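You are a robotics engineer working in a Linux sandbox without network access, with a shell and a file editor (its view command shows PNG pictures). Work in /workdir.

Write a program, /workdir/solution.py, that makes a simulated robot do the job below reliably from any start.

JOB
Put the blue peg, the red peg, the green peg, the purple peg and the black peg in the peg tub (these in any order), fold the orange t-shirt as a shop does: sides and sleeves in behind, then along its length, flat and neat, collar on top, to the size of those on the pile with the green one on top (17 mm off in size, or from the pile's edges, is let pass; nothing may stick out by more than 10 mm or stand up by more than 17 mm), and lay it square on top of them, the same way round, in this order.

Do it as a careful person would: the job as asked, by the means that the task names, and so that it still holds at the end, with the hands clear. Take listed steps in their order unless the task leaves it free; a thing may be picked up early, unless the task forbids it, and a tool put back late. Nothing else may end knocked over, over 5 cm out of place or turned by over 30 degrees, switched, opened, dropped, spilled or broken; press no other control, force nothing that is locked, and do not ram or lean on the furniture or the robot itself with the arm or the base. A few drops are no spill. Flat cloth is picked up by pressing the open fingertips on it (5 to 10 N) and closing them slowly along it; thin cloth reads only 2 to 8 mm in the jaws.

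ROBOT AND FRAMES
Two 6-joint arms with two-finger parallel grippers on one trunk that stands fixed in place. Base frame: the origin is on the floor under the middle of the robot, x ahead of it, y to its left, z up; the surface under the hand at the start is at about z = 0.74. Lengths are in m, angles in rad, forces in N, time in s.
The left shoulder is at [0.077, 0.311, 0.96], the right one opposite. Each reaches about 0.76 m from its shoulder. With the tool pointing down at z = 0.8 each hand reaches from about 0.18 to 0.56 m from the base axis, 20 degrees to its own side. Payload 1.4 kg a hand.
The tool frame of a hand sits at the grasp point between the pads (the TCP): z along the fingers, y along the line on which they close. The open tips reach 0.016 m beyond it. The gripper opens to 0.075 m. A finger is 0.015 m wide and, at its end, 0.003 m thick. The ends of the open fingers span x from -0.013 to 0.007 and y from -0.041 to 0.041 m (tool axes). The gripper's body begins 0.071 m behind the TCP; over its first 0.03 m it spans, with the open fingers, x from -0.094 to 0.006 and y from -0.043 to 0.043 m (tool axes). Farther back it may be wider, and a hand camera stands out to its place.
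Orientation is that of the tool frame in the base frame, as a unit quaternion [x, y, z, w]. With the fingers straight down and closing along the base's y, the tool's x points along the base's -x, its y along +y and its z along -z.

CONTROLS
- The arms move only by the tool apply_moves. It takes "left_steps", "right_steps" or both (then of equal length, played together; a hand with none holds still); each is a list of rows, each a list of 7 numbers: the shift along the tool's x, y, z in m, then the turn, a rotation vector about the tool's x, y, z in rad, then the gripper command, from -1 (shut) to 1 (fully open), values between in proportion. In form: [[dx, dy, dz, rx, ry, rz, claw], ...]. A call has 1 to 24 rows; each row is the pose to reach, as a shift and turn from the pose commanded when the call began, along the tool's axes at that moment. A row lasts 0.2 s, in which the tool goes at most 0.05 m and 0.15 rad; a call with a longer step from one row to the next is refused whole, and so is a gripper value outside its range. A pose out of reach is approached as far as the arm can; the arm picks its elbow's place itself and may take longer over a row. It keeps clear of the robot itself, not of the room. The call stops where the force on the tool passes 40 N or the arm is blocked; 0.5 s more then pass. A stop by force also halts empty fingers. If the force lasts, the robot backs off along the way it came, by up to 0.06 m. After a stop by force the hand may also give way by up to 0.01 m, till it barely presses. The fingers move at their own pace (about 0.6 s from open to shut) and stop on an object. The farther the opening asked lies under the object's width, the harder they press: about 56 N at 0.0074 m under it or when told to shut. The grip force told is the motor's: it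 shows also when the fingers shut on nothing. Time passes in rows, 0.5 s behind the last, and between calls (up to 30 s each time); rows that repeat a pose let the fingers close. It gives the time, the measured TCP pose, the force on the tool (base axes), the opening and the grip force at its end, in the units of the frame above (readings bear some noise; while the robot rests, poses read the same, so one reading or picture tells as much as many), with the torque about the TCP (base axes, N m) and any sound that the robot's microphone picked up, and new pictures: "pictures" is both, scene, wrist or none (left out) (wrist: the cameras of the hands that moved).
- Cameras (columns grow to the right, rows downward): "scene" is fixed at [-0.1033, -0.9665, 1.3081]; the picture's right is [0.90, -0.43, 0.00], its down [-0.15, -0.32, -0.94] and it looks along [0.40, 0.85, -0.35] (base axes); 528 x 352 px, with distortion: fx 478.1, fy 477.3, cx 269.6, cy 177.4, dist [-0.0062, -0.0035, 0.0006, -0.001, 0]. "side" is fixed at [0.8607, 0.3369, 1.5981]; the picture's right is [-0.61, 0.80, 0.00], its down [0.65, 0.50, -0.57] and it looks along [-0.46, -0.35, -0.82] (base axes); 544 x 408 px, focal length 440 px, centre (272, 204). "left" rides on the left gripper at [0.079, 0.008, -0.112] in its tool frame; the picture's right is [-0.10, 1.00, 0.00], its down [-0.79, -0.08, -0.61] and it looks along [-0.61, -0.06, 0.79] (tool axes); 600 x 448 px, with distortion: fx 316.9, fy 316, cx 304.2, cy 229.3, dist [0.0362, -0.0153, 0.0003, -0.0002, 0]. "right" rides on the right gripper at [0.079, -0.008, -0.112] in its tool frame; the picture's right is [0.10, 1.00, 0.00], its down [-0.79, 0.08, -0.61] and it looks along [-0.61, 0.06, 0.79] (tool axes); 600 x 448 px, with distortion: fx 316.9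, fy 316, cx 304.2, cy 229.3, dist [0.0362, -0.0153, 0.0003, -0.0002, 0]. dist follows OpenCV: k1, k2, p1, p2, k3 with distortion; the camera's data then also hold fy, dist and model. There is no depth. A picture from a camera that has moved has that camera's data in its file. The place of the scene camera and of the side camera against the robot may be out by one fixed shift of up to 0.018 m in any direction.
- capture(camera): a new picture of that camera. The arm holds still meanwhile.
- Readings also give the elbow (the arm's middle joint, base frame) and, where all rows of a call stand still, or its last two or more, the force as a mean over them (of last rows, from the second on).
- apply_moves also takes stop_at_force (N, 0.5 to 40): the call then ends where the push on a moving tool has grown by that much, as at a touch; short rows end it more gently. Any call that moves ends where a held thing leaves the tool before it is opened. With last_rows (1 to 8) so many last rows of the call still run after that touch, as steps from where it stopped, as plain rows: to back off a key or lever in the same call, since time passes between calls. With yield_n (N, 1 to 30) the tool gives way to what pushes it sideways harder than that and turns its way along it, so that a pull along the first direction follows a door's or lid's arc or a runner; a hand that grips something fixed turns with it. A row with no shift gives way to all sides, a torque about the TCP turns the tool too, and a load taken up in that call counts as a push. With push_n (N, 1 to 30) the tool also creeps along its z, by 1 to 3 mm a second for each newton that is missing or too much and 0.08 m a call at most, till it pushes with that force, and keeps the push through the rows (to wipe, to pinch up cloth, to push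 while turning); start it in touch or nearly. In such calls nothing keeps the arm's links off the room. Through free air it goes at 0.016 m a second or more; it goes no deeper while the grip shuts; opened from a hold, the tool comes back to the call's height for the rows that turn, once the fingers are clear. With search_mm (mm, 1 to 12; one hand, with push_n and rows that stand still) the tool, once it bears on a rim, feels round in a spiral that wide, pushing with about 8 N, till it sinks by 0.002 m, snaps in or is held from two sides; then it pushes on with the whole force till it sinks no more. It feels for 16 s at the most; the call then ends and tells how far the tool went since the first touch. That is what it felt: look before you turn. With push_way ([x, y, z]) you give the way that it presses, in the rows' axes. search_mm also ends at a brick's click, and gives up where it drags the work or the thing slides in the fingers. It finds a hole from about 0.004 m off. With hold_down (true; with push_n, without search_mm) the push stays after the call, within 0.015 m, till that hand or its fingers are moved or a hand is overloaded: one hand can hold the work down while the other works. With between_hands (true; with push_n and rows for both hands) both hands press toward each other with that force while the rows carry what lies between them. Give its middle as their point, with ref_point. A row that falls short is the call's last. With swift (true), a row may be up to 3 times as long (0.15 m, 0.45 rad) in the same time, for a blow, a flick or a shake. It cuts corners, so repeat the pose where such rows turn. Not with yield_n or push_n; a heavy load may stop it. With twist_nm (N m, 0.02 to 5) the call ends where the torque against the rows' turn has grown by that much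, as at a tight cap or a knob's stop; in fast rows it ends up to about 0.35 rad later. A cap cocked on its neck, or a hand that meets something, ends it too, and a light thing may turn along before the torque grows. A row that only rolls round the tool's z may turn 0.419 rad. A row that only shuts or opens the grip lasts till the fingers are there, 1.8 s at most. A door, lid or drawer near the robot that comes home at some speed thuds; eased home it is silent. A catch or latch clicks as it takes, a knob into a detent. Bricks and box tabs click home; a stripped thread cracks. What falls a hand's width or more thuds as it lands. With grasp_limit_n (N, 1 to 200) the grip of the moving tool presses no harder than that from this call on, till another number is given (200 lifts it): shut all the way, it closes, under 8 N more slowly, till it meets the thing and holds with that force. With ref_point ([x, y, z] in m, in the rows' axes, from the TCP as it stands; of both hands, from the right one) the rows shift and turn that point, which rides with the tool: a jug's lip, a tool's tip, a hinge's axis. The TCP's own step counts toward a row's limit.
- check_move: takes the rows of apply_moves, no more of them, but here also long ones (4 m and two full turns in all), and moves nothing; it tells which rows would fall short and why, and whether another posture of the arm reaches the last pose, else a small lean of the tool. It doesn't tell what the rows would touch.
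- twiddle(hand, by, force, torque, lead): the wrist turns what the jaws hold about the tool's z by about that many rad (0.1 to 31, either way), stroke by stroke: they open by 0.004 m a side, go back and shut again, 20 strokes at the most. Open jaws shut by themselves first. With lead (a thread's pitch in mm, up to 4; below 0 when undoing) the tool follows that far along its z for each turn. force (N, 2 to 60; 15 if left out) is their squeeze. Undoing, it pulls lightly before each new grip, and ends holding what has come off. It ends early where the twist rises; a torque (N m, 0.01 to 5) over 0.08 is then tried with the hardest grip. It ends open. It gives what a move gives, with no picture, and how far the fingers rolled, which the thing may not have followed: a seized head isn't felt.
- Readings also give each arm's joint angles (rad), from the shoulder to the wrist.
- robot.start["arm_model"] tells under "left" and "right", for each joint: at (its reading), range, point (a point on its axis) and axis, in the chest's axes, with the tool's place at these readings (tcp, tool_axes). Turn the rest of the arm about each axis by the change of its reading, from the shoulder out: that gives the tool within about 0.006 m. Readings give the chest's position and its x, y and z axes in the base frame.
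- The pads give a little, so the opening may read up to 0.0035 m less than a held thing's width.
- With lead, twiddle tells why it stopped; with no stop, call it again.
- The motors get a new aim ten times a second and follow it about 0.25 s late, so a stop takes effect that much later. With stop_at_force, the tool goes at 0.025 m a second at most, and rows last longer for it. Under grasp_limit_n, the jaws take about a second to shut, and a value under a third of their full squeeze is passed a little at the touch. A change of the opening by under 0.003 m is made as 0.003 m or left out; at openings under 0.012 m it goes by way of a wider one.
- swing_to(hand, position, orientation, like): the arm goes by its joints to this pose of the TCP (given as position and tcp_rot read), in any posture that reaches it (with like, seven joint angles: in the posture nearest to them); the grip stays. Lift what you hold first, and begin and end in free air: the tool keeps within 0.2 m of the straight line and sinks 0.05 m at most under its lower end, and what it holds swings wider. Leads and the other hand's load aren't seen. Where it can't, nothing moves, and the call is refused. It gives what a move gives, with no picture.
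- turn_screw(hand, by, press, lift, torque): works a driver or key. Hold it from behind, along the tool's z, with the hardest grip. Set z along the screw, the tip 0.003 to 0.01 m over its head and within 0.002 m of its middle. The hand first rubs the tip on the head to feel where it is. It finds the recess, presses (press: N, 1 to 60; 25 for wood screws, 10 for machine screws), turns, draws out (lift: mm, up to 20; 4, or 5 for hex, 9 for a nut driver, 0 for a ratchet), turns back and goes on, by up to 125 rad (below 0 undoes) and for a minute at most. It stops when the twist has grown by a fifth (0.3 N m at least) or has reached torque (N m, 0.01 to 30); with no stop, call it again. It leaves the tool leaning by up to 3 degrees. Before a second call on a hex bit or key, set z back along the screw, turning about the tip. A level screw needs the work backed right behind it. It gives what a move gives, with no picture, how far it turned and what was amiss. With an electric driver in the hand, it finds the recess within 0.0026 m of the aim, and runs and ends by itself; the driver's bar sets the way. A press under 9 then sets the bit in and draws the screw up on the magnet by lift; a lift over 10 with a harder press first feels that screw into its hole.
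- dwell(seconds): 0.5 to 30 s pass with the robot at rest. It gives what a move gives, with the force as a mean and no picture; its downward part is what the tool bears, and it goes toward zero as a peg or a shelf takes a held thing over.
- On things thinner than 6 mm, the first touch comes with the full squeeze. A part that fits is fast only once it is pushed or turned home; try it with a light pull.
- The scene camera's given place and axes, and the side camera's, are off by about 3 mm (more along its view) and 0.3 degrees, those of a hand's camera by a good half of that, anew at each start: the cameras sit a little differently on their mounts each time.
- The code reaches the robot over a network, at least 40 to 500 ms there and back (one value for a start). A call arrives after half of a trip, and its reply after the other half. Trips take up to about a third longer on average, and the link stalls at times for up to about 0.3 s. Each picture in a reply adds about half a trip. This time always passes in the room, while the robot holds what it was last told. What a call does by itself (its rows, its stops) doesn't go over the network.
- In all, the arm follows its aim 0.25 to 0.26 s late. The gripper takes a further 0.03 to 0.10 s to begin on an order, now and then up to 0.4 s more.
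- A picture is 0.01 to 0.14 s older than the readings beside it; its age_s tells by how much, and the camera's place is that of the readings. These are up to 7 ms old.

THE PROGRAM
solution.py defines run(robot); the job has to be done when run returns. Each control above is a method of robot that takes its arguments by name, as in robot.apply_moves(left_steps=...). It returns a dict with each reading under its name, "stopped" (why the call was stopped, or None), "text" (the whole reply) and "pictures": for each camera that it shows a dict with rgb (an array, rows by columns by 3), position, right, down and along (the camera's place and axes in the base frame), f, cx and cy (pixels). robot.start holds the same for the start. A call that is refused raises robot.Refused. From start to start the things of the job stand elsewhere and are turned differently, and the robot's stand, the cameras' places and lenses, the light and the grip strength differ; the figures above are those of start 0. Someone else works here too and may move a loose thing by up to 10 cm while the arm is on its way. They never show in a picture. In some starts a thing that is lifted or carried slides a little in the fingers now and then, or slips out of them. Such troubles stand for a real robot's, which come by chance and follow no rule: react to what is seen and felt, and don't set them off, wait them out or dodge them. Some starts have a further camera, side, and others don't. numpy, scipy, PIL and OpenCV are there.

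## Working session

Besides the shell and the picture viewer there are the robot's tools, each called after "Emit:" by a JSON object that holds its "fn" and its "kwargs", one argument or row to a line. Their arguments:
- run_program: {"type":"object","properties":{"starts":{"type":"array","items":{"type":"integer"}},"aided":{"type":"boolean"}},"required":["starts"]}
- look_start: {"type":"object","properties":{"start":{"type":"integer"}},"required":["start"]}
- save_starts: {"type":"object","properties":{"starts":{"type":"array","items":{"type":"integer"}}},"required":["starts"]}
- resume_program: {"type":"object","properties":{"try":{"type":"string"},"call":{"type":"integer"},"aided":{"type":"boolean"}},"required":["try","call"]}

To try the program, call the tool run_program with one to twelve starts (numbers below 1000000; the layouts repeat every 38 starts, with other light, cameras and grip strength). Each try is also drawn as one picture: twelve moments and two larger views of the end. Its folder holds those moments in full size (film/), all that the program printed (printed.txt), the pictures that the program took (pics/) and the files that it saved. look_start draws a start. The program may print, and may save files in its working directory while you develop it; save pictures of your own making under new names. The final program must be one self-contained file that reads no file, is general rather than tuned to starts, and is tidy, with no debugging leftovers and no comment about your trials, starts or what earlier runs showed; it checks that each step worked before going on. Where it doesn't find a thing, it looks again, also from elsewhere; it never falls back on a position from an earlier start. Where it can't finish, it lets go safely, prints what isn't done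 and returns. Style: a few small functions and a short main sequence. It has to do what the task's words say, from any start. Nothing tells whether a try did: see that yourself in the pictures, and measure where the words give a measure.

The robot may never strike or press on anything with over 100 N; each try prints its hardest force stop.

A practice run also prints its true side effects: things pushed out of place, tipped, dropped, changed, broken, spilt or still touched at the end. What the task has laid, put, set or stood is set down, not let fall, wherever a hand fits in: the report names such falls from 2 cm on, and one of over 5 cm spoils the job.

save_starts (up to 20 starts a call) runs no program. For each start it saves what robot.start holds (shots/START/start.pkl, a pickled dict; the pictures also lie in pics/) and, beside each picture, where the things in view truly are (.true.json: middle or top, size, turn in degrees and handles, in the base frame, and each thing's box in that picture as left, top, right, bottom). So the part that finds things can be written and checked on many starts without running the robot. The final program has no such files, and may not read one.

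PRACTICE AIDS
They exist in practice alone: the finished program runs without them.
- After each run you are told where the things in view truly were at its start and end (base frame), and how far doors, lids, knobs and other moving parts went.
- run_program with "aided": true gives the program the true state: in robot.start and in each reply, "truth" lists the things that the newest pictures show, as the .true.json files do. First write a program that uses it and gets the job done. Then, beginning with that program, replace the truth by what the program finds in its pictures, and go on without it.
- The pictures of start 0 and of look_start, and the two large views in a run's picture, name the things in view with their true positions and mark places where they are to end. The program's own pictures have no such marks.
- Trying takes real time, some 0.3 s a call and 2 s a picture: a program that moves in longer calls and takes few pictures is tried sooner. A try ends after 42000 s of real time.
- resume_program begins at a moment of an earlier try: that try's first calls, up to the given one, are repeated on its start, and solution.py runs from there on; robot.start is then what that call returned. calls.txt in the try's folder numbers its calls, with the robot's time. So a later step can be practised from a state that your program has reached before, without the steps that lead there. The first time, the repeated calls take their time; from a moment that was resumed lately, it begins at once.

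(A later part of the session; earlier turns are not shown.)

```bash
cd /workdir; cat src/c_cloth.py
```

```text
# ---------------------------------------------------------------- handling cloth

PACKET = np.array([0.229, 0.189])
PILE_TOP = TABLE + 0.042
NARROW = 0.016                                  # with this opening the fingers hide little of a picture
BESIDE = 0.007                                  # how far beside an edge the outer fingertip is set down
THIN, THICK = 0.034, 0.042                      # openings for pinching an edge of the shirt, and the fold across it


def retry(step, times=3):
    """Repeats a step that fails."""
    for _ in range(times - 1):
        try:
            return step()
        except Failed as e:
            note(None, "RETRY", e)
    return step()


def stance(arm, p, yaw, side=0, tilt=0, least=-25):
    """The hand's orientation nearest to a wanted one (in degrees) with which it reaches a place and the air above it."""
    options = [(abs(t - tilt - 1) + 2 * abs(turn) + 1.5 * abs(lean), t, turn, lean)
               for t, turn, lean in product(range(least, 56, 5), (0, -12, 12, -25, 25), (0, -10, 10, -20, 20, -35, 35))]
    for _, t, turn, lean in sorted(options):
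        R = pointing(yaw + rad(turn), rad(t), rad(side + lean))
        if arm.reaches(p, R) and arm.reaches(p + 0.02 * UP - 0.02 * R[:, 2], R):
            return R
    raise Failed(f"the place {np.round(p[:2], 2)} is out of the {arm.name} arm's reach")


def hover(rig, arm, p, R, z):
    """The shirt's outline, taken to lie at the height z, from just above a place that the hand is going to touch."""
    p = p + 0.03 * UP - 0.03 * R[:, 2]
    if box_distance(p[None], *rig.obstacles["tub"])[0] < 0.07:
        p[2] = RIM + 0.018
    rig.go(arm, p, R, OPEN)
    pic = rig.look(arm)
    return pic.ground(pic.cloth, z)


def touch(rig, hands, gap, press, rise):
    """Sets the open fingertips of one hand or both down from a small height and presses them on."""
    for arm, (p, R) in hands.items():
        if np.linalg.norm(arm.goal()[0] - p) > 0.12:
            rig.go(arm, p + (rise + 0.015) * UP - 0.02 * R[:, 2], R, gap)
    for arm, (p, R) in hands.items():
        arm.line(p + rise * UP, R, gap, pace=0.02)
    rig.settle(*hands)
    for arm, (p, R) in hands.items():
        arm.line(p, R, pace=0.008).stay(press=press)
    rig.play()
    for arm in hands:
        note(rig, "touch", arm=arm, snap=len(hands) > 1)


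def holding(arms, least=0.0008):
    return all(least < arm.opening < 0.015 for arm in arms)


def let_go(rig, arms, onward, gap=0.02, sweep=0.025):
    """Opens the fingers and strokes what they held flat."""
    for arm in arms:
        p = arm.goal()[0]
        arm.line(p + 0.004 * onward, gap=gap).line(p + 0.008 * onward).line(p + sweep * onward + 0.006 * UP, pace=0.01)
        arm.line(p + (sweep + 0.005) * onward + 0.04 * UP)
    rig.play()


def put_down(rig):
    """Lowers whatever the hands still hold, and opens them."""
    for arm in rig.arms:
        p = arm.goal()[0]
        if arm.gap == 0 and arm.opening > 0.0008:
            tops = [box[2] for box in rig.obstacles.values() if box[2] < TRAVEL and box_distance(at(p, 0)[None], *box)[0] < 0.03]
            with suppress(Failed):
                arm.line(at(p, max([TABLE, *tops]) + 0.02), pace=0.015)
    rig.play()
    for arm in rig.arms:
        if arm.gap == 0:
            arm.stay(3, gap=0.04)
    rig.play()


def pinch(rig, hands, inward, gap, rise, least):
    """Pinches edges up: one fingertip goes down beside the edge and closes on the other, which holds the cloth.
    Gives how much farther in than meant each hand came down."""
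    across = {arm: at(R[:, 1], 0) * np.sign(R[:, 1] @ inward) for arm, (_, R) in hands.items()}
    inner = {arm: edge + (gap - BESIDE) * across[arm] for arm, (edge, _) in hands.items()}
    touch(rig, {arm: (inner[arm] - gap / 2 * across[arm], hands[arm][1]) for arm in hands}, gap, 4.3, rise)
    deeper = {arm: (arm.pose()[0] - arm.goal()[0]) @ inward for arm in hands}
    for i, width in enumerate([*np.linspace(gap, 0.013, int((gap - 0.013) / 0.007) + 2)[1:], 0, 0, 0]):
        for arm in hands:
            arm.step(inner[arm] - max(width / 2, 0.002) * across[arm], hands[arm][1], width, 4.3 - 0.4 * (i % 2))
    done = rig.play()
    for arm in hands:
        note(rig, "shut", arm=arm, snap=len(hands) > 1)
    if not (done and holding(hands, least)):
        let_go(rig, hands, -inward * done)
        raise Failed("the shirt could not be pinched")
    return deeper


def drag(rig, start, end, spot, z, press):
    """Presses the open fingertips on a spot of a thing and slides that from one pose to another; gives the pose aimed at."""
    arm, turn, options = rig.right, end[2] - start[2], []
    first, last = placed(start, spot, z), placed(end, spot, z)

    def tilts(p, yaw):
        return [t for t in rad(sorted(range(-25, 56, 5), key=abs))
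                if arm.reaches(p, pointing(yaw, t)) and arm.reaches(p + 0.03 * UP, pointing(yaw, t))]

    for off in rad(np.arange(-60, 61, 12)):
        yaw = (arm.bearing(first) + arm.bearing(last) - turn) / 2 + off
        options += [(abs(a) + abs(b) + 0.1 * abs(off), yaw, a, b) for a, b in product(tilts(first, yaw)[:1], tilts(last, yaw + turn)[:1])]
    if abs(turn) > 1 and min(options, default=[1])[0] > 0.6:
        return drag(rig, start, np.r_[end[:2], start[2] + turn / 3], spot, z, press)
    if not options:
        raise Failed(f"the way from {np.round(start[:2], 2)} to {np.round(end[:2], 2)} is out of reach")
    _, yaw, a, b = min(options)
    touch(rig, {arm: (first, pointing(yaw, a))}, OPEN, press, 0.016 if z < TABLE + 0.01 else 0.03)
    target = arm.pose()[0] + last - first
    for s in np.linspace(0, 1, int(max(np.linalg.norm(last - first) / 0.012, abs(turn) / 0.08)) + 2)[1:]:
        arm.step(placed(start + s * (end - start), spot, z), pointing(yaw + 1.025 * s * turn, a + s * (b - a)), press=press)
    arm.stay(press=0.9 * press)
    done = rig.play()
    for _ in range(3):
        note(rig, "dragged", target - arm.pose()[0], arm=arm)
        short = at(target - arm.pose()[0], 0)
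        if not done or np.linalg.norm(short) < 0.02:
            break
        arm.line(arm.goal()[0] + short, press=press, pace=0.008)
        done = rig.play()
    here = at(arm.pose()[0], z)
    arm.line(here).line(here + 0.03 * UP)
    rig.play()
    return end


class Hold:
    """Both hands pinch the end of the folded shirt that lies away from its collar."""

    def __init__(self, rig, pose, outline, gap, offsets=None):
        """With the hands' known offsets the grips are set square to the shirt; without, they follow its edge."""
        self.rig, self.offsets = rig, {}
        end, ahead, hands, grips = np.percentile(outline[:, 0], 3), heading(pose[2]), {}, {}

        def grip(points, side):
            v = max(edge_at(points, end + 0.05, side) - 0.022, 0.058)
            return median(points[(np.abs(side * points[:, 1] - v) < 0.012) & (np.abs(points[:, 0] - end) < 0.04), 0]), side * v

        self.tilt = 25 if grip(outline, 1)[1] - grip(outline, -1)[1] > 0.132 else 30
        for arm in (rig.right, rig.left):
            side = self.side(arm, pose)
            u, v = grip(outline, side)
            p = placed(pose, (u, v), TABLE + 0.005)
            R = self.facing(arm, p + 0.012 * ahead, pose, 4)
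            seen = placed(pose, grip(local(pose, hover(rig, arm, p + 0.012 * ahead + 0.006 * UP, R, p[2])), side), p[2])
            note(rig, "grip", arm.name, np.array([u, v]), "offset", seen - p)
            if np.linalg.norm(seen - p) > 0.04:
                raise Failed("the shirt has moved")
            grips[arm], self.offsets[arm], hands[arm] = (u, side * v), seen - p, (seen, R)
        if offsets:
            along = {arm: (p - offsets[arm]) @ ahead for arm, (p, _) in hands.items()}
            hands = {arm: (p + (np.mean([*along.values()]) - along[arm]) * ahead, R) for arm, (p, R) in hands.items()}
            grips = {arm: (np.mean([u for u, _ in grips.values()]), v) for arm, (_, v) in grips.items()}
        deeper = pinch(rig, hands, ahead, gap, 0.024, 0.002)
        self.grips = {arm: (u + gap - BESIDE + deeper[arm], v) for arm, (u, v) in grips.items()}
        self.u = np.mean([u for u, _ in self.grips.values()])
        note(rig, "deeper", np.array([*deeper.values()]))

    @staticmethod
    def side(arm, frame):
        return arm.side * np.sign(np.cos(frame[2]))

    def facing(self, arm, p, frame, lean):
        """The hand points to the shirt's middle line, leaning out of the other hand's way."""
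        side = self.side(arm, frame)
        return stance(arm, p, frame[2] - side * np.pi / 2, side * lean, self.tilt, self.tilt)

    def poses(self, frame, u, z, slope):
        """The hands' poses at a place along a frame and a height, with the cloth hanging from them at a slope in degrees."""
        cos, sin = heading(rad(slope))[:2]
        places = {arm: placed(frame, (u + (depth - self.u) * cos, self.side(arm, frame) * v), z - (depth - self.u) * sin) + self.offsets[arm]
                  for arm, (depth, v) in self.grips.items()}
        return {arm: (p, self.facing(arm, p, frame, 5 + 17 * cos)) for arm, p in places.items()}

    def reaches(self, frame, *way):
        with suppress(Failed):
            return self.poses(frame, *way)

    def carry(self, frame, *ways, again=True):
        """Takes the hands through some (place along a frame, height, slope)."""
        for way in ways:
            ends = self.poses(frame, *way)
            count = int(max(np.linalg.norm(p - arm.goal()[0]) for arm, (p, _) in ends.items()) / 0.016) + 1
            for arm, (p, R) in ends.items():
                p0, R0 = arm.goal()
                for s in np.arange(1, count + 1) / count:
                    arm.step(p0 + s * (p - p0), blend(R0, R, s))
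        done = self.rig.play()
        for arm in self.grips:
            note(self.rig, "carried", done, arm=arm, snap=True)
        if not holding(self.grips):
            raise Failed("the shirt slipped out of a hand")
        if not done and again:
            self.carry(frame, ways[-1], again=False)

    def lift(self, frame, *way):
        """Lifts the end a little; if it slips, puts it back."""
        low = {arm: arm.goal() for arm in self.grips}
        try:
            self.carry(frame, way)
        except Failed:
            for arm, (p, R) in low.items():
                arm.line(p + 0.005 * UP, R, pace=0.015)
            let_go(self.rig, self.grips, -heading(frame[2]))
            raise


# ---------------------------------------------------------------- folding the shirt

ALONG, LINES = (0.02, 0.34), (0.087, 0.088)     # the side folds: distances from the hem, and from the middle line
RIM_POINTS = np.vstack([np.linspace(a, b, int(np.linalg.norm(b - a) / 0.005) + 2) for a, b in zip(OUTLINE, np.roll(OUTLINE, -1, 0))])


def see_shirt(rig, shirt, known):
    """The shirt's pose, found by a known part of its outline, and its whole outline in that frame."""
    rig.park(rig.left)
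    for _ in range(3):
        pics = [rig.overlook(rig.right, placed(shirt, (0.22, 0.11 * side)), 0.39, -side * rad(75), NARROW) for side in (1, -1)]
        points = merged(*(pic.ground(pic.cloth, TABLE + 0.004) for pic in pics), shirt)
        before, shirt = shirt, align(known, points, shirt)
        note(rig, "shirt", shirt, shirt - before, pics=pics)
        if np.linalg.norm(shirt[:2] - before[:2]) < 0.04:
            break
    return shirt, local(shirt, points)


def bring_near(rig, shirt, outline, edge, too_far):
    """Slides the shirt, as far as there is room, till it is within easy reach; gives its new pose, or None if it stays."""
    rim = placed(shirt, outline[::15])
    hem = min(rim[:, 0])

    def room(shift):
        return min(box_distance(rim + shift, *rig.obstacles[name]).min() for name in ("pile", "tub"))

    def cost(shift):
        overhang = max(min(edge + 0.01, hem), 0.265) - hem - shift[0]
        return (max(too_far(shift), 0) + 0.2 * np.linalg.norm(shift) + 0.015 * shift.any()
                + 3 * max(overhang, 0) + 3 * max(least - room(shift), 0))

    least = min(0.04, room(0))
    shift = min((np.array([x, y, 0]) / 100 for x, y in product(range(-12, 10), range(-14, 21))), key=cost)
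    note(rig, "slide", shift, "edge", edge, "room", room(0), room(shift), "far", too_far(0 * shift), too_far(shift))
    if not shift.any():
        return None
    right, left = edge_at(outline, 0.13, -1), edge_at(outline, 0.13, 1)
    way = local((0, 0, shirt[2]), shift / np.linalg.norm(shift))
    lead = min(0.15, ((left + right) / 2 - 0.06) / (abs(way[1]) + 1e-6))
    return drag(rig, shirt, shirt + shift, (0.23, 0.4 * (left - right)) + lead * way, CLOTH, 3.0)


def fold_corner(rig, shirt, side, guess, corner, lines, attempt):
    """Pinches the outline near a guess and lays it over the fold line, as the given corner of the open shirt or as it lies."""
    arm, inward = rig.right, -side * heading(shirt[2] + np.pi / 2)
    outward, within, along, lands, slack = ((135, 0.04, 0.02, 0.02, 0.01) if guess[0] < 0.07 else
                                            (76, 0.035 if corner is None else 0.07, -0.003, -0.011, 0.006))
    guess = placed(shirt, np.multiply(guess, [1, side]), CLOTH)
    points = hover(rig, arm, guess, stance(arm, guess + 0.015 * inward, shirt[2], -4 * side), CLOTH)
    points = points[np.linalg.norm(points - guess, axis=1) < within]
    if len(points) < 10:
        raise Failed("a corner of the shirt is not where it should be")
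    seen = points[np.argsort(points @ heading(shirt[2] + side * rad(outward)))[-3:]].mean(0)
    corner = local(shirt, seen) * [1, side] if corner is None else corner
    line = np.interp(corner[0], ALONG, lines)
    note(rig, "corner", side, corner, "line", line, "off", local(shirt, seen) - local(shirt, guess))
    place = at(seen, TABLE + 0.002) + along * heading(shirt[2])
    R0 = stance(arm, place + 0.012 * inward, shirt[2], -4 * side, (0, 0, -8, 8)[attempt % 4])
    pinch(rig, {arm: (place, R0)}, inward, THIN, 0.016, 0.0015 if attempt < 2 else 0.0008)
    start, flap = arm.goal()[0], max(corner[1] + BESIDE - THIN - line, 0.015)
    floor = np.clip(arm.pose()[0][2] - 0.003, TABLE, TABLE + 0.012)
    end = placed(shirt, (corner[0] + lands, side * (line - flap + slack)), floor + (0.02 if side > 0 and flap > 0.1 else 0.012))
    R1 = stance(arm, end, shirt[2], 15 * side)
    for a in np.linspace(0, np.pi, int(np.linalg.norm(end - start) / 0.015) + 2)[1:]:
        share = 0.3 * (1 - np.cos(a)) + 0.4 * a / np.pi
        arm.line(start + share * (end - start) + 0.7 * flap * np.sin(a) * UP, blend(R0, R1, share))
    if not rig.play() and holding([arm]):
        arm.line(end, R1, pace=0.015)
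        rig.play()
    note(rig, "laid", arm=arm)
    let_go(rig, [arm], inward)


def sticking_out(outline, side, lines):
    """What is left to fold on one side, as (where it lies, which corner of the open shirt it is, if known)."""
    points = outline * [1, side]
    out = points[points[:, 1] > np.interp(points[:, 0], ALONG, lines) + 0.03]
< truncated lines 300-319 >
...ff)
    for attempt in range(7):
        jobs = sticking_out(outline, side, lines)
        if not jobs:
            return shirt, outline
        try:
            for job in jobs:
                fold_corner(rig, shirt, side, *job, lines, attempt)
        except Failed as e:
            note(rig, "RETRY", e)
        shirt, outline = see_shirt(rig, shirt, known)
    raise Failed("a side of the shirt would not stay folded in")


def centred(shirt, outline):
    """The frame along the middle of the shirt with its sides folded, and the outline in it."""
    stations = np.array([0.04, 0.13, 0.22, 0.31, 0.39])
    right, left = (np.array([edge_at(outline, u, side) for u in stations]) for side in (-1, 1))
    slope, middle = np.polyfit(stations, (left - right) / 2, 1)
    note(None, "strip", right, left, "length", np.percentile(outline[:, 0], [3, 99.5]))
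    return np.r_[placed(shirt, (0, middle))[:2], shirt[2] + slope], local((0, middle, slope), outline)


def fold_length(rig, strip, outline, edge):
    """Lifts the hem with both hands, which draws the shirt nearer, and lays it on the shoulders; gives the packet's rough pose."""
    fold = max(edge + 0.04, 0.27)
    moved = bring_near(rig, strip, outline, edge, lambda shift: rig.left.span((fold + 0.17, strip[1] + shift[1] + 0.07)) - 0.58)

    def take():
        pose, rim = centred(*see_shirt(rig, strip if moved is None else moved, outline))
        hold = Hold(rig, pose, rim, THIN)
        hold.lift(pose, hold.u + 0.015, TABLE + 0.07, 60)
        return pose, rim, hold

    strip, outline, hold = retry(take)
    back = hold.u + fold - 0.04 - strip[0]
    hold.carry(strip, (back, TABLE + 0.27, 85))
    hold.carry(strip, (back + 0.015, TABLE + 0.19, 95), (back + 0.08, TABLE + 0.168, 115), (back + 0.14, TABLE + 0.12, 140))
    pic = rig.look(rig.right)
    guess = np.r_[placed(strip, (fold - 0.21 - strip[0], -0.008))[:2], strip[2]]
    points = pic.ground(pic.cloth, TABLE + 0.004) - hold.offsets[rig.right]
    collar = outline[(outline[:, 0] > 0.41) & (np.abs(outline[:, 1]) < 0.07)]
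    base = align(collar, points[local(guess, points)[:, 0] > 0.36], guess, 0.013)
    note(rig, "base", local(guess, placed(base, (0.4, 0))) - (0.4, 0), base[2] - guess[2], pics=[pic])
    end = 0.445 - hold.u
    hold.carry(np.r_[placed(base, (0, 0.009))[:2], base[2]], (end - 0.02, TABLE + 0.055, 165), (end, TABLE + 0.025, 180))
    rig.settle(*rig.arms, within=0.004)
    let_go(rig, rig.arms, heading(base[2]))
    return np.r_[placed(base, (0.34, 0))[:2], base[2]]


def fold_shirt(rig, shirt):
    """Folds the sides in and the hem up; gives the folded shirt's pose and the table's near edge."""
    find_pile(rig, placed(shirt, [(0.17, -0.42), (0.17, -0.55), (0.0, -0.45), (0.33, -0.45)]))
    shirt, outline = see_shirt(rig, shirt, RIM_POINTS)
    edge = table_edge(rig.overlook(rig.right, shirt, 0.35, rad(-80)), shirt)
    for side in (-1, 1):
        shirt, outline = fold_side(rig, shirt, outline, side, edge)
    save(rig, "strip", shirt=shirt, outline=outline, edge=edge)
    packet, size, _ = see_packet(rig, fold_length(rig, shirt, outline, edge), TABLE)
    if np.abs(size - PACKET).max() > 0.04:
        raise Failed(f"the folded shirt measures {np.round(size, 3)} m")
    return packet, edge


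# ---------------------------------------------------------------- onto the pile

AROUND = np.array([[0, 0.2, 0], [0, -0.2, 0], [0.15, 0, 0]])


def find_pile(rig, places):
    """The pose of the pile's top shirt, from straight above it."""
    def see(pic):
        patch = max(pic.blobs("green", 1500), key=len, default=None)
        if patch is not None and see_pile(pic) is None:
            pic = rig.overlook(rig.right, pic.ground(patch, PILE_TOP).mean(0), 0.4, -np.pi / 2, NARROW)
        return see_pile(pic)

    rig.obstacles.pop("pile", None)
    pile = search(rig, rig.right, "pile with the green t-shirt", see, places)
    again = see_pile(rig.overlook(rig.right, pile, 0.4, pile[2] - np.pi / 2, NARROW))
    pile = pile if again is None else again
    rig.obstacles["pile"] = pile, PACKET, PILE_TOP
    note(rig, "pile", pile, truth="green")
    return pile


def see_packet(rig, guess, z):
    """Pose (middle, heading to the collar), size and outline of the folded shirt that lies on the height z."""
    def see(pic):
        patches = [(pic, pixels) for pixels in pic.blobs("orange", 4000) if len(pixels) > 100]
        return min(patches, key=lambda patch: np.linalg.norm(local(guess, pic.ground(patch[1], z).mean(0))), default=None)

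    rig.park(rig.left)
    for _ in range(3):
        pic = rig.overlook(rig.right, guess, 0.355 + z - TABLE, wrap(guess[2], np.pi) + (np.pi / 2 if z == TABLE else -np.pi / 2), NARROW)
        pic, pixels = see(pic) or search(rig, rig.right, "folded shirt", see, guess + AROUND)
        box = fit_box(pic, pixels[::2], z + np.array([0.004, 0.016]))
        points = pic.ground(pixels, z + 0.012)
        before, (guess, size) = guess, frame_round(points, guess[2] + wrap(box[0][2] - guess[2], np.pi / 2))
        note(rig, "packet", guess, size, "fit", box[1], box[2], pics=[pic], truth="orange")
        if np.linalg.norm(guess[:2] - before[:2]) < 0.025:
            break
    return guess, size, local(guess, points)


def move_to(rig, see, pose, goal, z, press):
    """Slides a folded thing, with the fingertips pressed on it at the height z, till it is seen near a goal."""
    for attempt in range(4):
        way, turn = local(goal, pose), abs(pose[2] - goal[2])
        if np.linalg.norm(way) < 0.02 + 0.004 * attempt and turn < 0.2 + 0.03 * attempt:
            return pose
        lead = 0.04 * (z > TABLE + 0.03 and np.linalg.norm(way) > 0.1)
        pose = see(drag(rig, pose, goal, -lead * way / np.linalg.norm(way), z, press))
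    if np.linalg.norm(pose[:2] - goal[:2]) > 0.04 or abs(pose[2] - goal[2]) > rad(22):
        raise Failed(f"a folded shirt could not be slid to {np.round(goal[:2], 2)}")
    return pose


BENDS = np.c_[[-5.5, -3.5, -2, -1, 0, 1, 2, 3.5, 5.5]]      # curvatures along which a push can steer the pile
STRIDES = 0.012 * np.arange(45)
SIDES = np.array([1, -1j])[:, None, None]       # which way its near and its left side are pushed; the plane is taken as complex
SPOTS = -SIDES * (PACKET[:, None, None] / 2 + 0.013j * BENDS)        # where they are pushed for each bend


def arcs(arm, place, yaw, edge, spare):
    """Where pushes take the pile, by side, bend and stride: its places (NaN if out of reach) and headings."""
    yaw = np.asarray(yaw)[..., None, None, None] + BENDS * STRIDES * np.abs(SIDES)
    ahead = SIDES * np.exp(1j * yaw)
    place = np.asarray(place)[..., None, None, None] + STRIDES[1] * (np.cumsum(ahead, -1) - ahead)
    spot = place + SPOTS * np.exp(1j * yaw)
    out = spot - complex(*arm.points[0, :2])
    fits = np.abs(out) + spare < 0.515 + 0.155 * np.maximum(np.cos(np.angle(out / ahead)), -0.3)
    fits &= (spot.real - spare > edge + 0.04) & (((spot - 0.06 * ahead).real - spare > 0.265) | (spot.imag + spare < -0.62))
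    return np.where(np.logical_and.accumulate(fits, -1) | (STRIDES == 0), place, np.nan), yaw


def steer(arm, pile, home, edge):
    """The first of the two pushes that take the pile nearest to its home: its way, its spot and the pile's poses."""
    def miss(place, yaw):
        return np.hypot(np.abs(place - complex(*home[:2])), 0.1 * (yaw - home[2]))

    places, yaws = arcs(arm, complex(*pile[:2]), pile[2], edge, 0)
    effort = (0.01 + 0.1 * SIDES.real + 0.005 * BENDS ** 2) * STRIDES
    cost = miss(*arcs(arm, places, yaws, edge, 0.035)) + 1.5 * effort + 0.004 * (STRIDES > 0)
    cost = np.nan_to_num(cost, nan=9).min((3, 4, 5)) + effort + (STRIDES < 0.02)
    side, bend, last = np.unravel_index(cost.argmin(), cost.shape)
    path = np.c_[places[side, bend].real, places[side, bend].imag, yaws[side, bend]][:min(last + 1, 9)]
    if cost.min() < miss(complex(*pile[:2]), pile[2]):
        return SIDES[side, 0, 0], SPOTS[side, bend, 0], path
    return None


def push(rig, way, spot, path, clearance):
    """Feels for the table beside the pile and pushes the pile's side just above it with the shut fingertips,
    as far along a path as the hand gets; gives the pose aimed at, and whether the hand ran freely."""
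    arm = rig.right
    rig.obstacles.pop("pile", None)

    def poses(turn, tilt, spin):
        middle = spot + 0.009j * way * np.sign(turn)
        stops = [(path[0], middle - 0.032 * way), *((pose, middle - 0.003 * way) for pose in path)]
        hands = [(placed(pose, (c.real, c.imag), TABLE + 0.003), pointing(pose[2] + np.angle(way) + turn, tilt, 0, spin)) for pose, c in stops]
        return list(takewhile(lambda hand: arm.reaches(*hand), hands))

    hands = max((poses(*rad(hand)) for hand in product((0, 15, -15, 30, -30), (38, 45, 30), (90, -90))), key=len)
    note(rig, "push", np.angle(way), np.array([spot.real, spot.imag]), path[0], "to", path[max(len(hands) - 2, 0)], "of", len(path), len(hands) - 1)
    if len(hands) < 3:
        return path[0], True
    touch(rig, {arm: hands[0]}, 0.0, 2.5, 0.018)
    height, rise = np.clip(arm.pose()[0][2], TABLE - 0.006, TABLE + 0.014) + clearance, 0.0
    arm.line(at(hands[0][0], height + 0.01)).line(at(hands[0][0] + hands[1][0], 2 * height) / 2, pace=0.008)
    rig.settle(arm, within=0.004)
    for i, (p, R) in enumerate(hands[1:]):
        arm.line(at(p, height + rise), R, pace=0.015)
        if i % 2 == 0 or i == len(hands) - 2:
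            free = rig.play()
            if not free:
                break
            note(rig, "leg", rise, arm=arm)
            rise = np.clip(rise + 0.6 * (height - arm.pose()[0][2]), -0.012, 0.012)
    note(rig, "pushed", arm=arm, snap=True)
    arm.line(at(arm.pose()[0], height + 0.012) - 0.02 * heading(path[i, 2] + np.angle(way)))
    rig.play()
    return path[i], free


def push_back(rig, see, pile, home, edge):
    """Pushes the pile back to where it lay; gives its pose."""
    clearance = 0.006
    for attempt in range(12):
        note(rig, "home", local(pile, home), np.degrees(pile[2] - home[2]))
        there = np.linalg.norm(pile[:2] - home[:2]) < 0.015 + 0.0015 * attempt and abs(pile[2] - home[2]) < 0.3
        plan = None if there else steer(rig.right, pile, home, edge)
        if plan is None:
            break
        aim, free = push(rig, *plan, clearance)
        clearance += 0.002 * (not free)
        pile = see(aim)
    return pile


def work_places(rig, edge):
    """Poses side by side for the folded shirt, turned round, and for the pile, in which both hands reach them."""
    def cost(p):
        room = box_distance(at(p, TABLE)[None], *rig.obstacles["tub"])[0]
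        return p[0] - p[1] + 5 * max(0.16 - room, 0) + 5 * max(rig.right.span(p) - 0.46, 0)

    x, y = min(np.array(list(product(max(edge + 0.1, 0.335) + np.arange(0, 0.06, 0.01), np.arange(-0.2, 0.01, 0.01)))), key=cost)
    return np.array([x, y, np.pi]), np.array([max(edge + 0.105, 0.385), y - 0.228, 0.05])


def pile_offsets(rig, pile):
    """How far each hand has to go from where it reckons, to put its corner of the shirt on the pile's corner."""
    offsets = {}
    for arm in rig.arms:
        p = placed(pile, (-0.09, arm.side * 0.07), PILE_TOP + 0.035)
        rig.go(arm, p, stance(arm, p, pile[2] - arm.side * np.pi / 2, arm.side * 15, 25, 25), OPEN)
        pic = rig.look(arm)
        points = local(pile, pic.ground(max(pic.blobs("green", 1500), key=len, default=[]), TABLE + 0.03))
        u = median(points[(np.abs(arm.side * points[:, 1] - 0.06) < 0.015) & (points[:, 0] < -0.07), 0])
        offsets[arm] = np.array([u + 0.108, arm.side * (edge_at(points, -0.06, arm.side) - 0.09)])
        note(rig, "probe", arm.name, offsets[arm])
        if np.linalg.norm(offsets[arm]) > 0.04:
            raise Failed("the pile has moved")
    common = np.mean([u for u, _ in offsets.values()])
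    return {arm: placed((0, 0, pile[2]), (0.5 * u + 0.35 * common - 0.0007 * arm.side - 0.002, v + 0.003 * arm.side), 0)
            for arm, (u, v) in offsets.items()}


def lay_on_pile(rig, packet, pile, offsets):
    """Lifts the folded shirt by its fold and lays it on the pile, collar end first."""
    def take():
        pose, size, outline = see_packet(rig, packet, TABLE)
        hold = Hold(rig, pose, outline, THICK, offsets)
        hold.lift(pose, hold.u + 0.003, TABLE + 0.05, 30)
        return pose, size[0] / 2, hold

    packet, half, hold = retry(take)
    hang = half - hold.u + 0.005
    top = PILE_TOP + hang + 0.03
    hold.carry(packet, (-0.02, top, 90))
    hold.offsets = offsets
    far = next((u for u in half + np.arange(0.04, -0.2, -0.02) if hold.reaches(pile, u, top, 80)), 0)
    note(rig, "far", far - half)
    hold.carry(pile, (far, top, 80), (far - 0.01, top - 0.055, 75))
    hold.carry(pile, (half - 0.07, PILE_TOP + 0.6 * hang, 50), (hold.u + 0.03, PILE_TOP + 0.05, 20))
    hold.offsets[rig.left] += 0.006 * UP        # the left arm sags at this reach
    hold.carry(pile, (hold.u, PILE_TOP + 0.022, 0))
    rig.settle(*rig.arms)
    note(rig, "down", arm=rig.left)
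    note(rig, "down", arm=rig.right)
    let_go(rig, rig.arms, -heading(pile[2]), 0.025, 0.04)


def stack(rig, packet, edge):
    """Brings the pile within reach of both hands, lays the folded shirt over onto it, and pushes it back."""
    turned, near = work_places(rig, edge)
    packet = move_to(rig, lambda guess: see_packet(rig, guess, TABLE)[0], packet, turned, TABLE + 0.015, 5.5)
    home = pile = find_pile(rig, [rig.obstacles["pile"][0]])

    def see(guess):
        return see_packet(rig, guess, PILE_TOP)[0] if covered else find_pile(rig, [guess, home])

    covered = False
    try:
        pile = move_to(rig, see, pile, near, PILE_TOP - 0.003, 6.5)
        try:
            offsets = pile_offsets(rig, pile)
        except Failed:
            rig.park(rig.left)
            pile = move_to(rig, see, see(pile), near, PILE_TOP - 0.003, 6.5)
            offsets = pile_offsets(rig, pile)
        save(rig, "near", packet=packet, pile=pile, home=home)
        lay_on_pile(rig, packet, pile, offsets)
        covered = True
        packet, size, outline = see_packet(rig, pile, PILE_TOP)
        note(rig, "LAID", local(pile, packet), np.degrees(packet[2] - pile[2]), size)
        save(rig, "laid", packet=packet, pile=pile, home=home)
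        packet, size, outline = nudge(rig, packet, pile)
    finally:
        put_down(rig)
        rig.park(rig.left)
        end = push_back(rig, see, pile if covered else see(pile), home, edge)
    edges = np.abs(np.percentile(local(pile, placed(packet, outline)), [1, 99], axis=0)) - PACKET / 2
    if max(np.abs(edges).max(), np.abs(size - PACKET).max()) > 0.017:
        raise Failed(f"the shirt measures {np.round(size, 3)} m and lies up to {np.abs(edges).max():.3f} m off the pile's edges")
    if np.linalg.norm(end[:2] - home[:2]) > 0.05 or abs(end[2] - home[2]) > rad(30):
        raise Failed("the pile is not back in its place")
```

```bash
cd /workdir; sed -n 292,325p src/c_cloth.py; cat dev/harness.py; cat dev/x11.py; echo ----; cat dev/x13.py; echo ----; cat dev/fk.sh; cat dev/z8.py; cat dev/z2.py
```

```text
    note(rig, "laid", arm=arm)
    let_go(rig, [arm], inward)


def sticking_out(outline, side, lines):
    """What is left to fold on one side, as (where it lies, which corner of the open shirt it is, if known)."""
    points = outline * [1, side]
    out = points[points[:, 1] > np.interp(points[:, 0], ALONG, lines) + 0.03]
    sleeve = out[out[:, 0] > 0.2]
    if len(out) < 15:
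        return []
    if (np.linalg.norm(out - HALF[0], axis=1) < 0.015).any() and (sleeve[:, 1] > 0.22).any():
        return [(HALF[0], HALF[0]), ((0.295, 0.245), HALF[3])]
    tip = sleeve[sleeve[:, 1].argmax()] if len(sleeve) > 15 else out[(out @ [-0.4, 1]).argmax()]
    return [(tip, HALF[0] if tip[0] < 0.07 else HALF[3] if tip[1] > 0.2 else None)]


def fold_side(rig, shirt, outline, side, edge):
    """Folds one side and its sleeve in, then whatever still sticks out; the second side makes up the width."""
    lines, sleeves = np.array(LINES), [(0.32, 0.25), (0.32, 0.25 * side)]
    known = RIM_POINTS[RIM_POINTS[:, 1] > -0.04] if side < 0 else outline[outline[:, 1] < 0.06]
    moved = bring_near(rig, shirt, outline, edge, lambda shift: max(rig.right.span(p + shift) for p in placed(shirt, sleeves)) - 0.63)
    if moved is not None:
        shirt, outline = see_shirt(rig, moved, known)
    if side > 0:
        off = np.array([edge_at(outline, 0.07, -1), edge_at(outline, 0.31, -1)]) - lines + [0, 0.003]
        lines -= np.clip(0.65 * off, -0.015, 0.012)
        note(rig, "right edge off", off)
    for attempt in range(7):
        jobs = sticking_out(outline, side, lines)
        if not jobs:
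            return shirt, outline
        try:
            for job in jobs:


# ---------------------------------------------------------------- development harness
import os, pickle, time, traceback
np.set_printoptions(precision=4, suppress=True, linewidth=200)
T0 = time.time()
def say(*a):
    with open('dev.txt', 'a') as f:
        print('[%5.1f|%4.0f]' % (Spy.t, time.time() - T0), *[round(float(x), 4) if isinstance(x, (float, np.floating)) else x for x in a], file=f)
class Spy:
    t = 0.0
    def __init__(s, robot):
        Spy.me = s; s.r = robot; s.start = robot.start; s.Refused = robot.Refused; s.n = 0; s.log = []; s.truth = robot.start.get('truth'); s.last = robot.start
    def __getattr__(s, name):
        f = getattr(s.r, name)
        def call(**kw):
            r = f(**kw); s.n += 1
            Spy.t = r.get('t', Spy.t); s.truth = r.get('truth', s.truth)
            if 'left_opening' in r: s.last = r
            if r.get('stopped'): say('STOPPED', s.n, r['stopped'][:90])
            elif 'out of reach' in r.get('text', ''): say('SHORT', s.n, r['text'].split('as the arm can:')[-1].split('\n')[0][:100])
            s.log.append((name, dict(kw), {k: v for k, v in r.items() if k != 'pictures'}))
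            return r
        return call
def start_no():
    import re
    m = re.search(r'start(\d+)', os.getcwd()); return int(m.group(1)) if m else 0
SNAP = [0]
def ortho(pic, z=0.745, x=(0.12, 0.84), y=(-0.9, 0.15), res=0.0015):
    X, Y = np.meshgrid(np.arange(x[1], x[0], -res), np.arange(y[1], y[0], -res), indexing='ij')
    G = np.stack([X, Y, np.full(X.shape, z)], -1)
    return np.nan_to_num(np.dstack([pic.sample(pic.colour[..., k], G) for k in (2, 1, 0)]) * 215).clip(0, 255).astype(np.uint8)
def keep(im, tag):
    SNAP[0] += 1; cv2.imwrite('s%02d_%s.jpg' % (SNAP[0], tag), im, [1, 93])
def note(rig, tag, *a, arm=None, snap=False, pics=(), truth=None):
    r = Spy.me
    for t in (r.truth or []) if truth else []:
        if truth + ' t-shirt' in t['name']: a += ('TRUE', t['centre'][:2], t.get('yaw', ''))
    if arm:
        p, R = arm.pose(); g, G = arm.goal(); h = arm.name
        a += ('err', ((p - g) * 1000).round(1), 'tilt %.0f' % np.degrees(np.arccos(-R[2, 2])), 'Fz', r.last[h + '_contact_force'][2], 'open', arm.opening, 'grip', r.last[h + '_gripper_force'])
    if pics and r.truth:
        a += tuple('top %.3f' % t['top_z'] for t in r.truth if 'orange' in t['name'])
    say('#%d' % r.n, tag, *a)
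    if snap: keep(r.capture(camera=arm.name)['pictures'][arm.name]['rgb'][..., ::-1], tag)
    for p in pics: keep((p.colour[..., ::-1] * 215).clip(0, 255).astype(np.uint8), tag)
def run(robot):
    spy = Spy(robot)
    try:
        experiment(spy)
    except Exception:
        say([l for l in traceback.format_exc().split('\n') if l.startswith('Failed')], traceback.format_exc()[-700:]); print(traceback.format_exc()[-200:])
    finally:
        pickle.dump((robot.start, spy.log), open('log.pkl', 'wb'))
def save(rig, tag, **kw):
    """State for a later resume."""
    arms = {a.name: {k: v for k, v in a.__dict__.items() if k != 'obstacles'} for a in rig.arms}
    pickle.dump((rig.robot.n, arms, rig.obstacles, kw), open(tag + '.pkl', 'wb')); say('saved', tag, 'call', rig.robot.n)
def restore(robot, run, tag):
    n, arms, obstacles, kw = pickle.load(open('/workdir/runs/%s/%s.pkl' % (run, tag), 'rb'))
    rig = Rig.__new__(Rig); rig.robot, rig.obstacles, rig.arms = robot, obstacles, []
    for name in ('left', 'right'):
        a = Arm.__new__(Arm); a.__dict__.update(arms[name]); a.obstacles = obstacles; rig.arms.append(a)
    rig.left, rig.right = rig.arms; robot.n = n
    robot.last = [r for _, _, r in pickle.load(open('/workdir/runs/%s/log.pkl' % run, 'rb'))[1][:n] if 'left_opening' in r][-1]
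    return rig, kw
def note_side(rig, pile):
    arm = rig.right; p = placed(pile, (0, -0.17), 0.85)
    try:
        rig.go(arm, p, stance(arm, p, pile[2] + np.pi / 2, 0, 55, 45), OPEN)
    except Failed:
        pass
    note(rig, "side", pics=[rig.look(arm)])

def experiment(robot):
    say(time.ctime())
    job(robot)
    say('FINISHED')
----

def nudge(rig, packet, pile):
    """Experiment: always slide the laid shirt, by at least 15 mm."""
    way = local(packet, pile)
    n = np.linalg.norm(way)
    goal = np.r_[placed(packet, way * max(1, 0.012 / n))[:2], pile[2]]
    press = (3.0, 5.0)[start_no() % 2]
    say('NUDGE', way, local(packet, goal), np.degrees(goal[2] - packet[2]), press)
    drag(rig, packet, goal, 0.035 * way / n, PILE_TOP + 0.015, press)
    after = see_packet(rig, pile, PILE_TOP)
    note(rig, "NUDGED", local(pile, after[0]), np.degrees(after[0][2] - pile[2]), after[1], local(packet, after[0]))
    return after

def experiment(robot):
    say(time.ctime())
    job(robot)
    say('FINISHED')
----
python3 dev/fake.py "$@" >/dev/null; for n in "$@"; do echo $n $(tail -n 2 /tmp/fake_start$n/dev.txt | cut -c1-130 | tr '\n' ' '); done
# pose of the covered pile: box fit against outline match
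exec(open('/workdir/dev/v.py').read())
def pose(t): return np.r_[t['centre'][:2],wrap(rad(t['yaw']+90))]
E0,E1,H=[],[],[]
for d in sorted(sum((glob.glob('/workdir/runs/'+g) for g in sys.argv[1].split(',')),[])):
    r=Run(d.split('/')[-1])
    if not r.lines('LAID'): continue
    c=(r.lines('NUDGED') or r.lines('LAID'))[0][0]; PL=[v for k,v in r.lines('pile') if k<c]; pile=np.array(PL[-1][:3])
    def pts(k):
        p=r.pic(k); return p.ground(max(p.blobs('orange',4000),key=len),0.794)
    cover=local(pile,pts(c)); K=[k for k,v in r.lines('home')][1:]; P=dict(r.lines('packet')); out=[]
    h=np.array(PL[0][:3])-pose(r.truth(r.lines('pile')[0][0],'green t')); H.append(h)
    for k in K:
        if k not in P: continue
        a=np.array(P[k][:3]); b=align(cover,pts(k),a); g=pose(r.truth(k,'green t')); E0.append(a-g); E1.append(b-g)
    f=lambda e:(e*[1e3,1e3,57.3]).round()
    print(r.name,'home err',f(h),'last: box',f(E0[-1]-h),'match',f(E1[-1]-h))
for n,E in (('box',E0),('match',E1),('home',H)):
    E=np.array(E)*[1e3,1e3,57.3]; print(n,E.mean(0),E.std(0),np.abs(E).max(0))
# pushes: planned against true motion of green and cream
exec(open('/workdir/dev/v.py').read())
def pose(t): return np.r_[t['centre'][:2],wrap(rad(t['yaw']+90))]
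for d in sorted(sum((glob.glob('/workdir/runs/'+g) for g in sys.argv[1].split(',')),[])):
    r=Run(d.split('/')[-1]); P=r.lines('push'); H=r.lines('home')
    if not P: continue
    h0=pose(r.truth(r.lines('pile')[0][0],'green t')); hc=r.truth(r.lines('pile')[0][0],'cream')
    g=pose(r.truth(len(r.log),'green t')); c=pose(r.truth(len(r.log),'cream'))
    out=[]
    for (k,v),k2 in zip(P,[h[0] for h in H[1:]]+[len(r.log)]):
        a,b=pose(r.truth(k,'green t')),pose(r.truth(k2,'green t')); p0,p1=np.array(v[3:6]),np.array(v[6:9])
        out.append('%s%.0f/%.0f:%.0f/%.0f'%('x' if abs(v[0])<0.1 else '',np.linalg.norm(p1[:2]-p0[:2])*1e3,np.linalg.norm(b[:2]-a[:2])*1e3,np.degrees(p1[2]-p0[2]),np.degrees(b[2]-a[2])))
    print(r.name.ljust(8),'home',h0.round(2),'end',((g-h0)*[1e3,1e3,57.3]).round(),'|%.0f|'%(np.linalg.norm((g-h0)[:2])*1e3),'cream',((c-g)*[1e3,1e3,57.3]).round(),' '.join(out))
```

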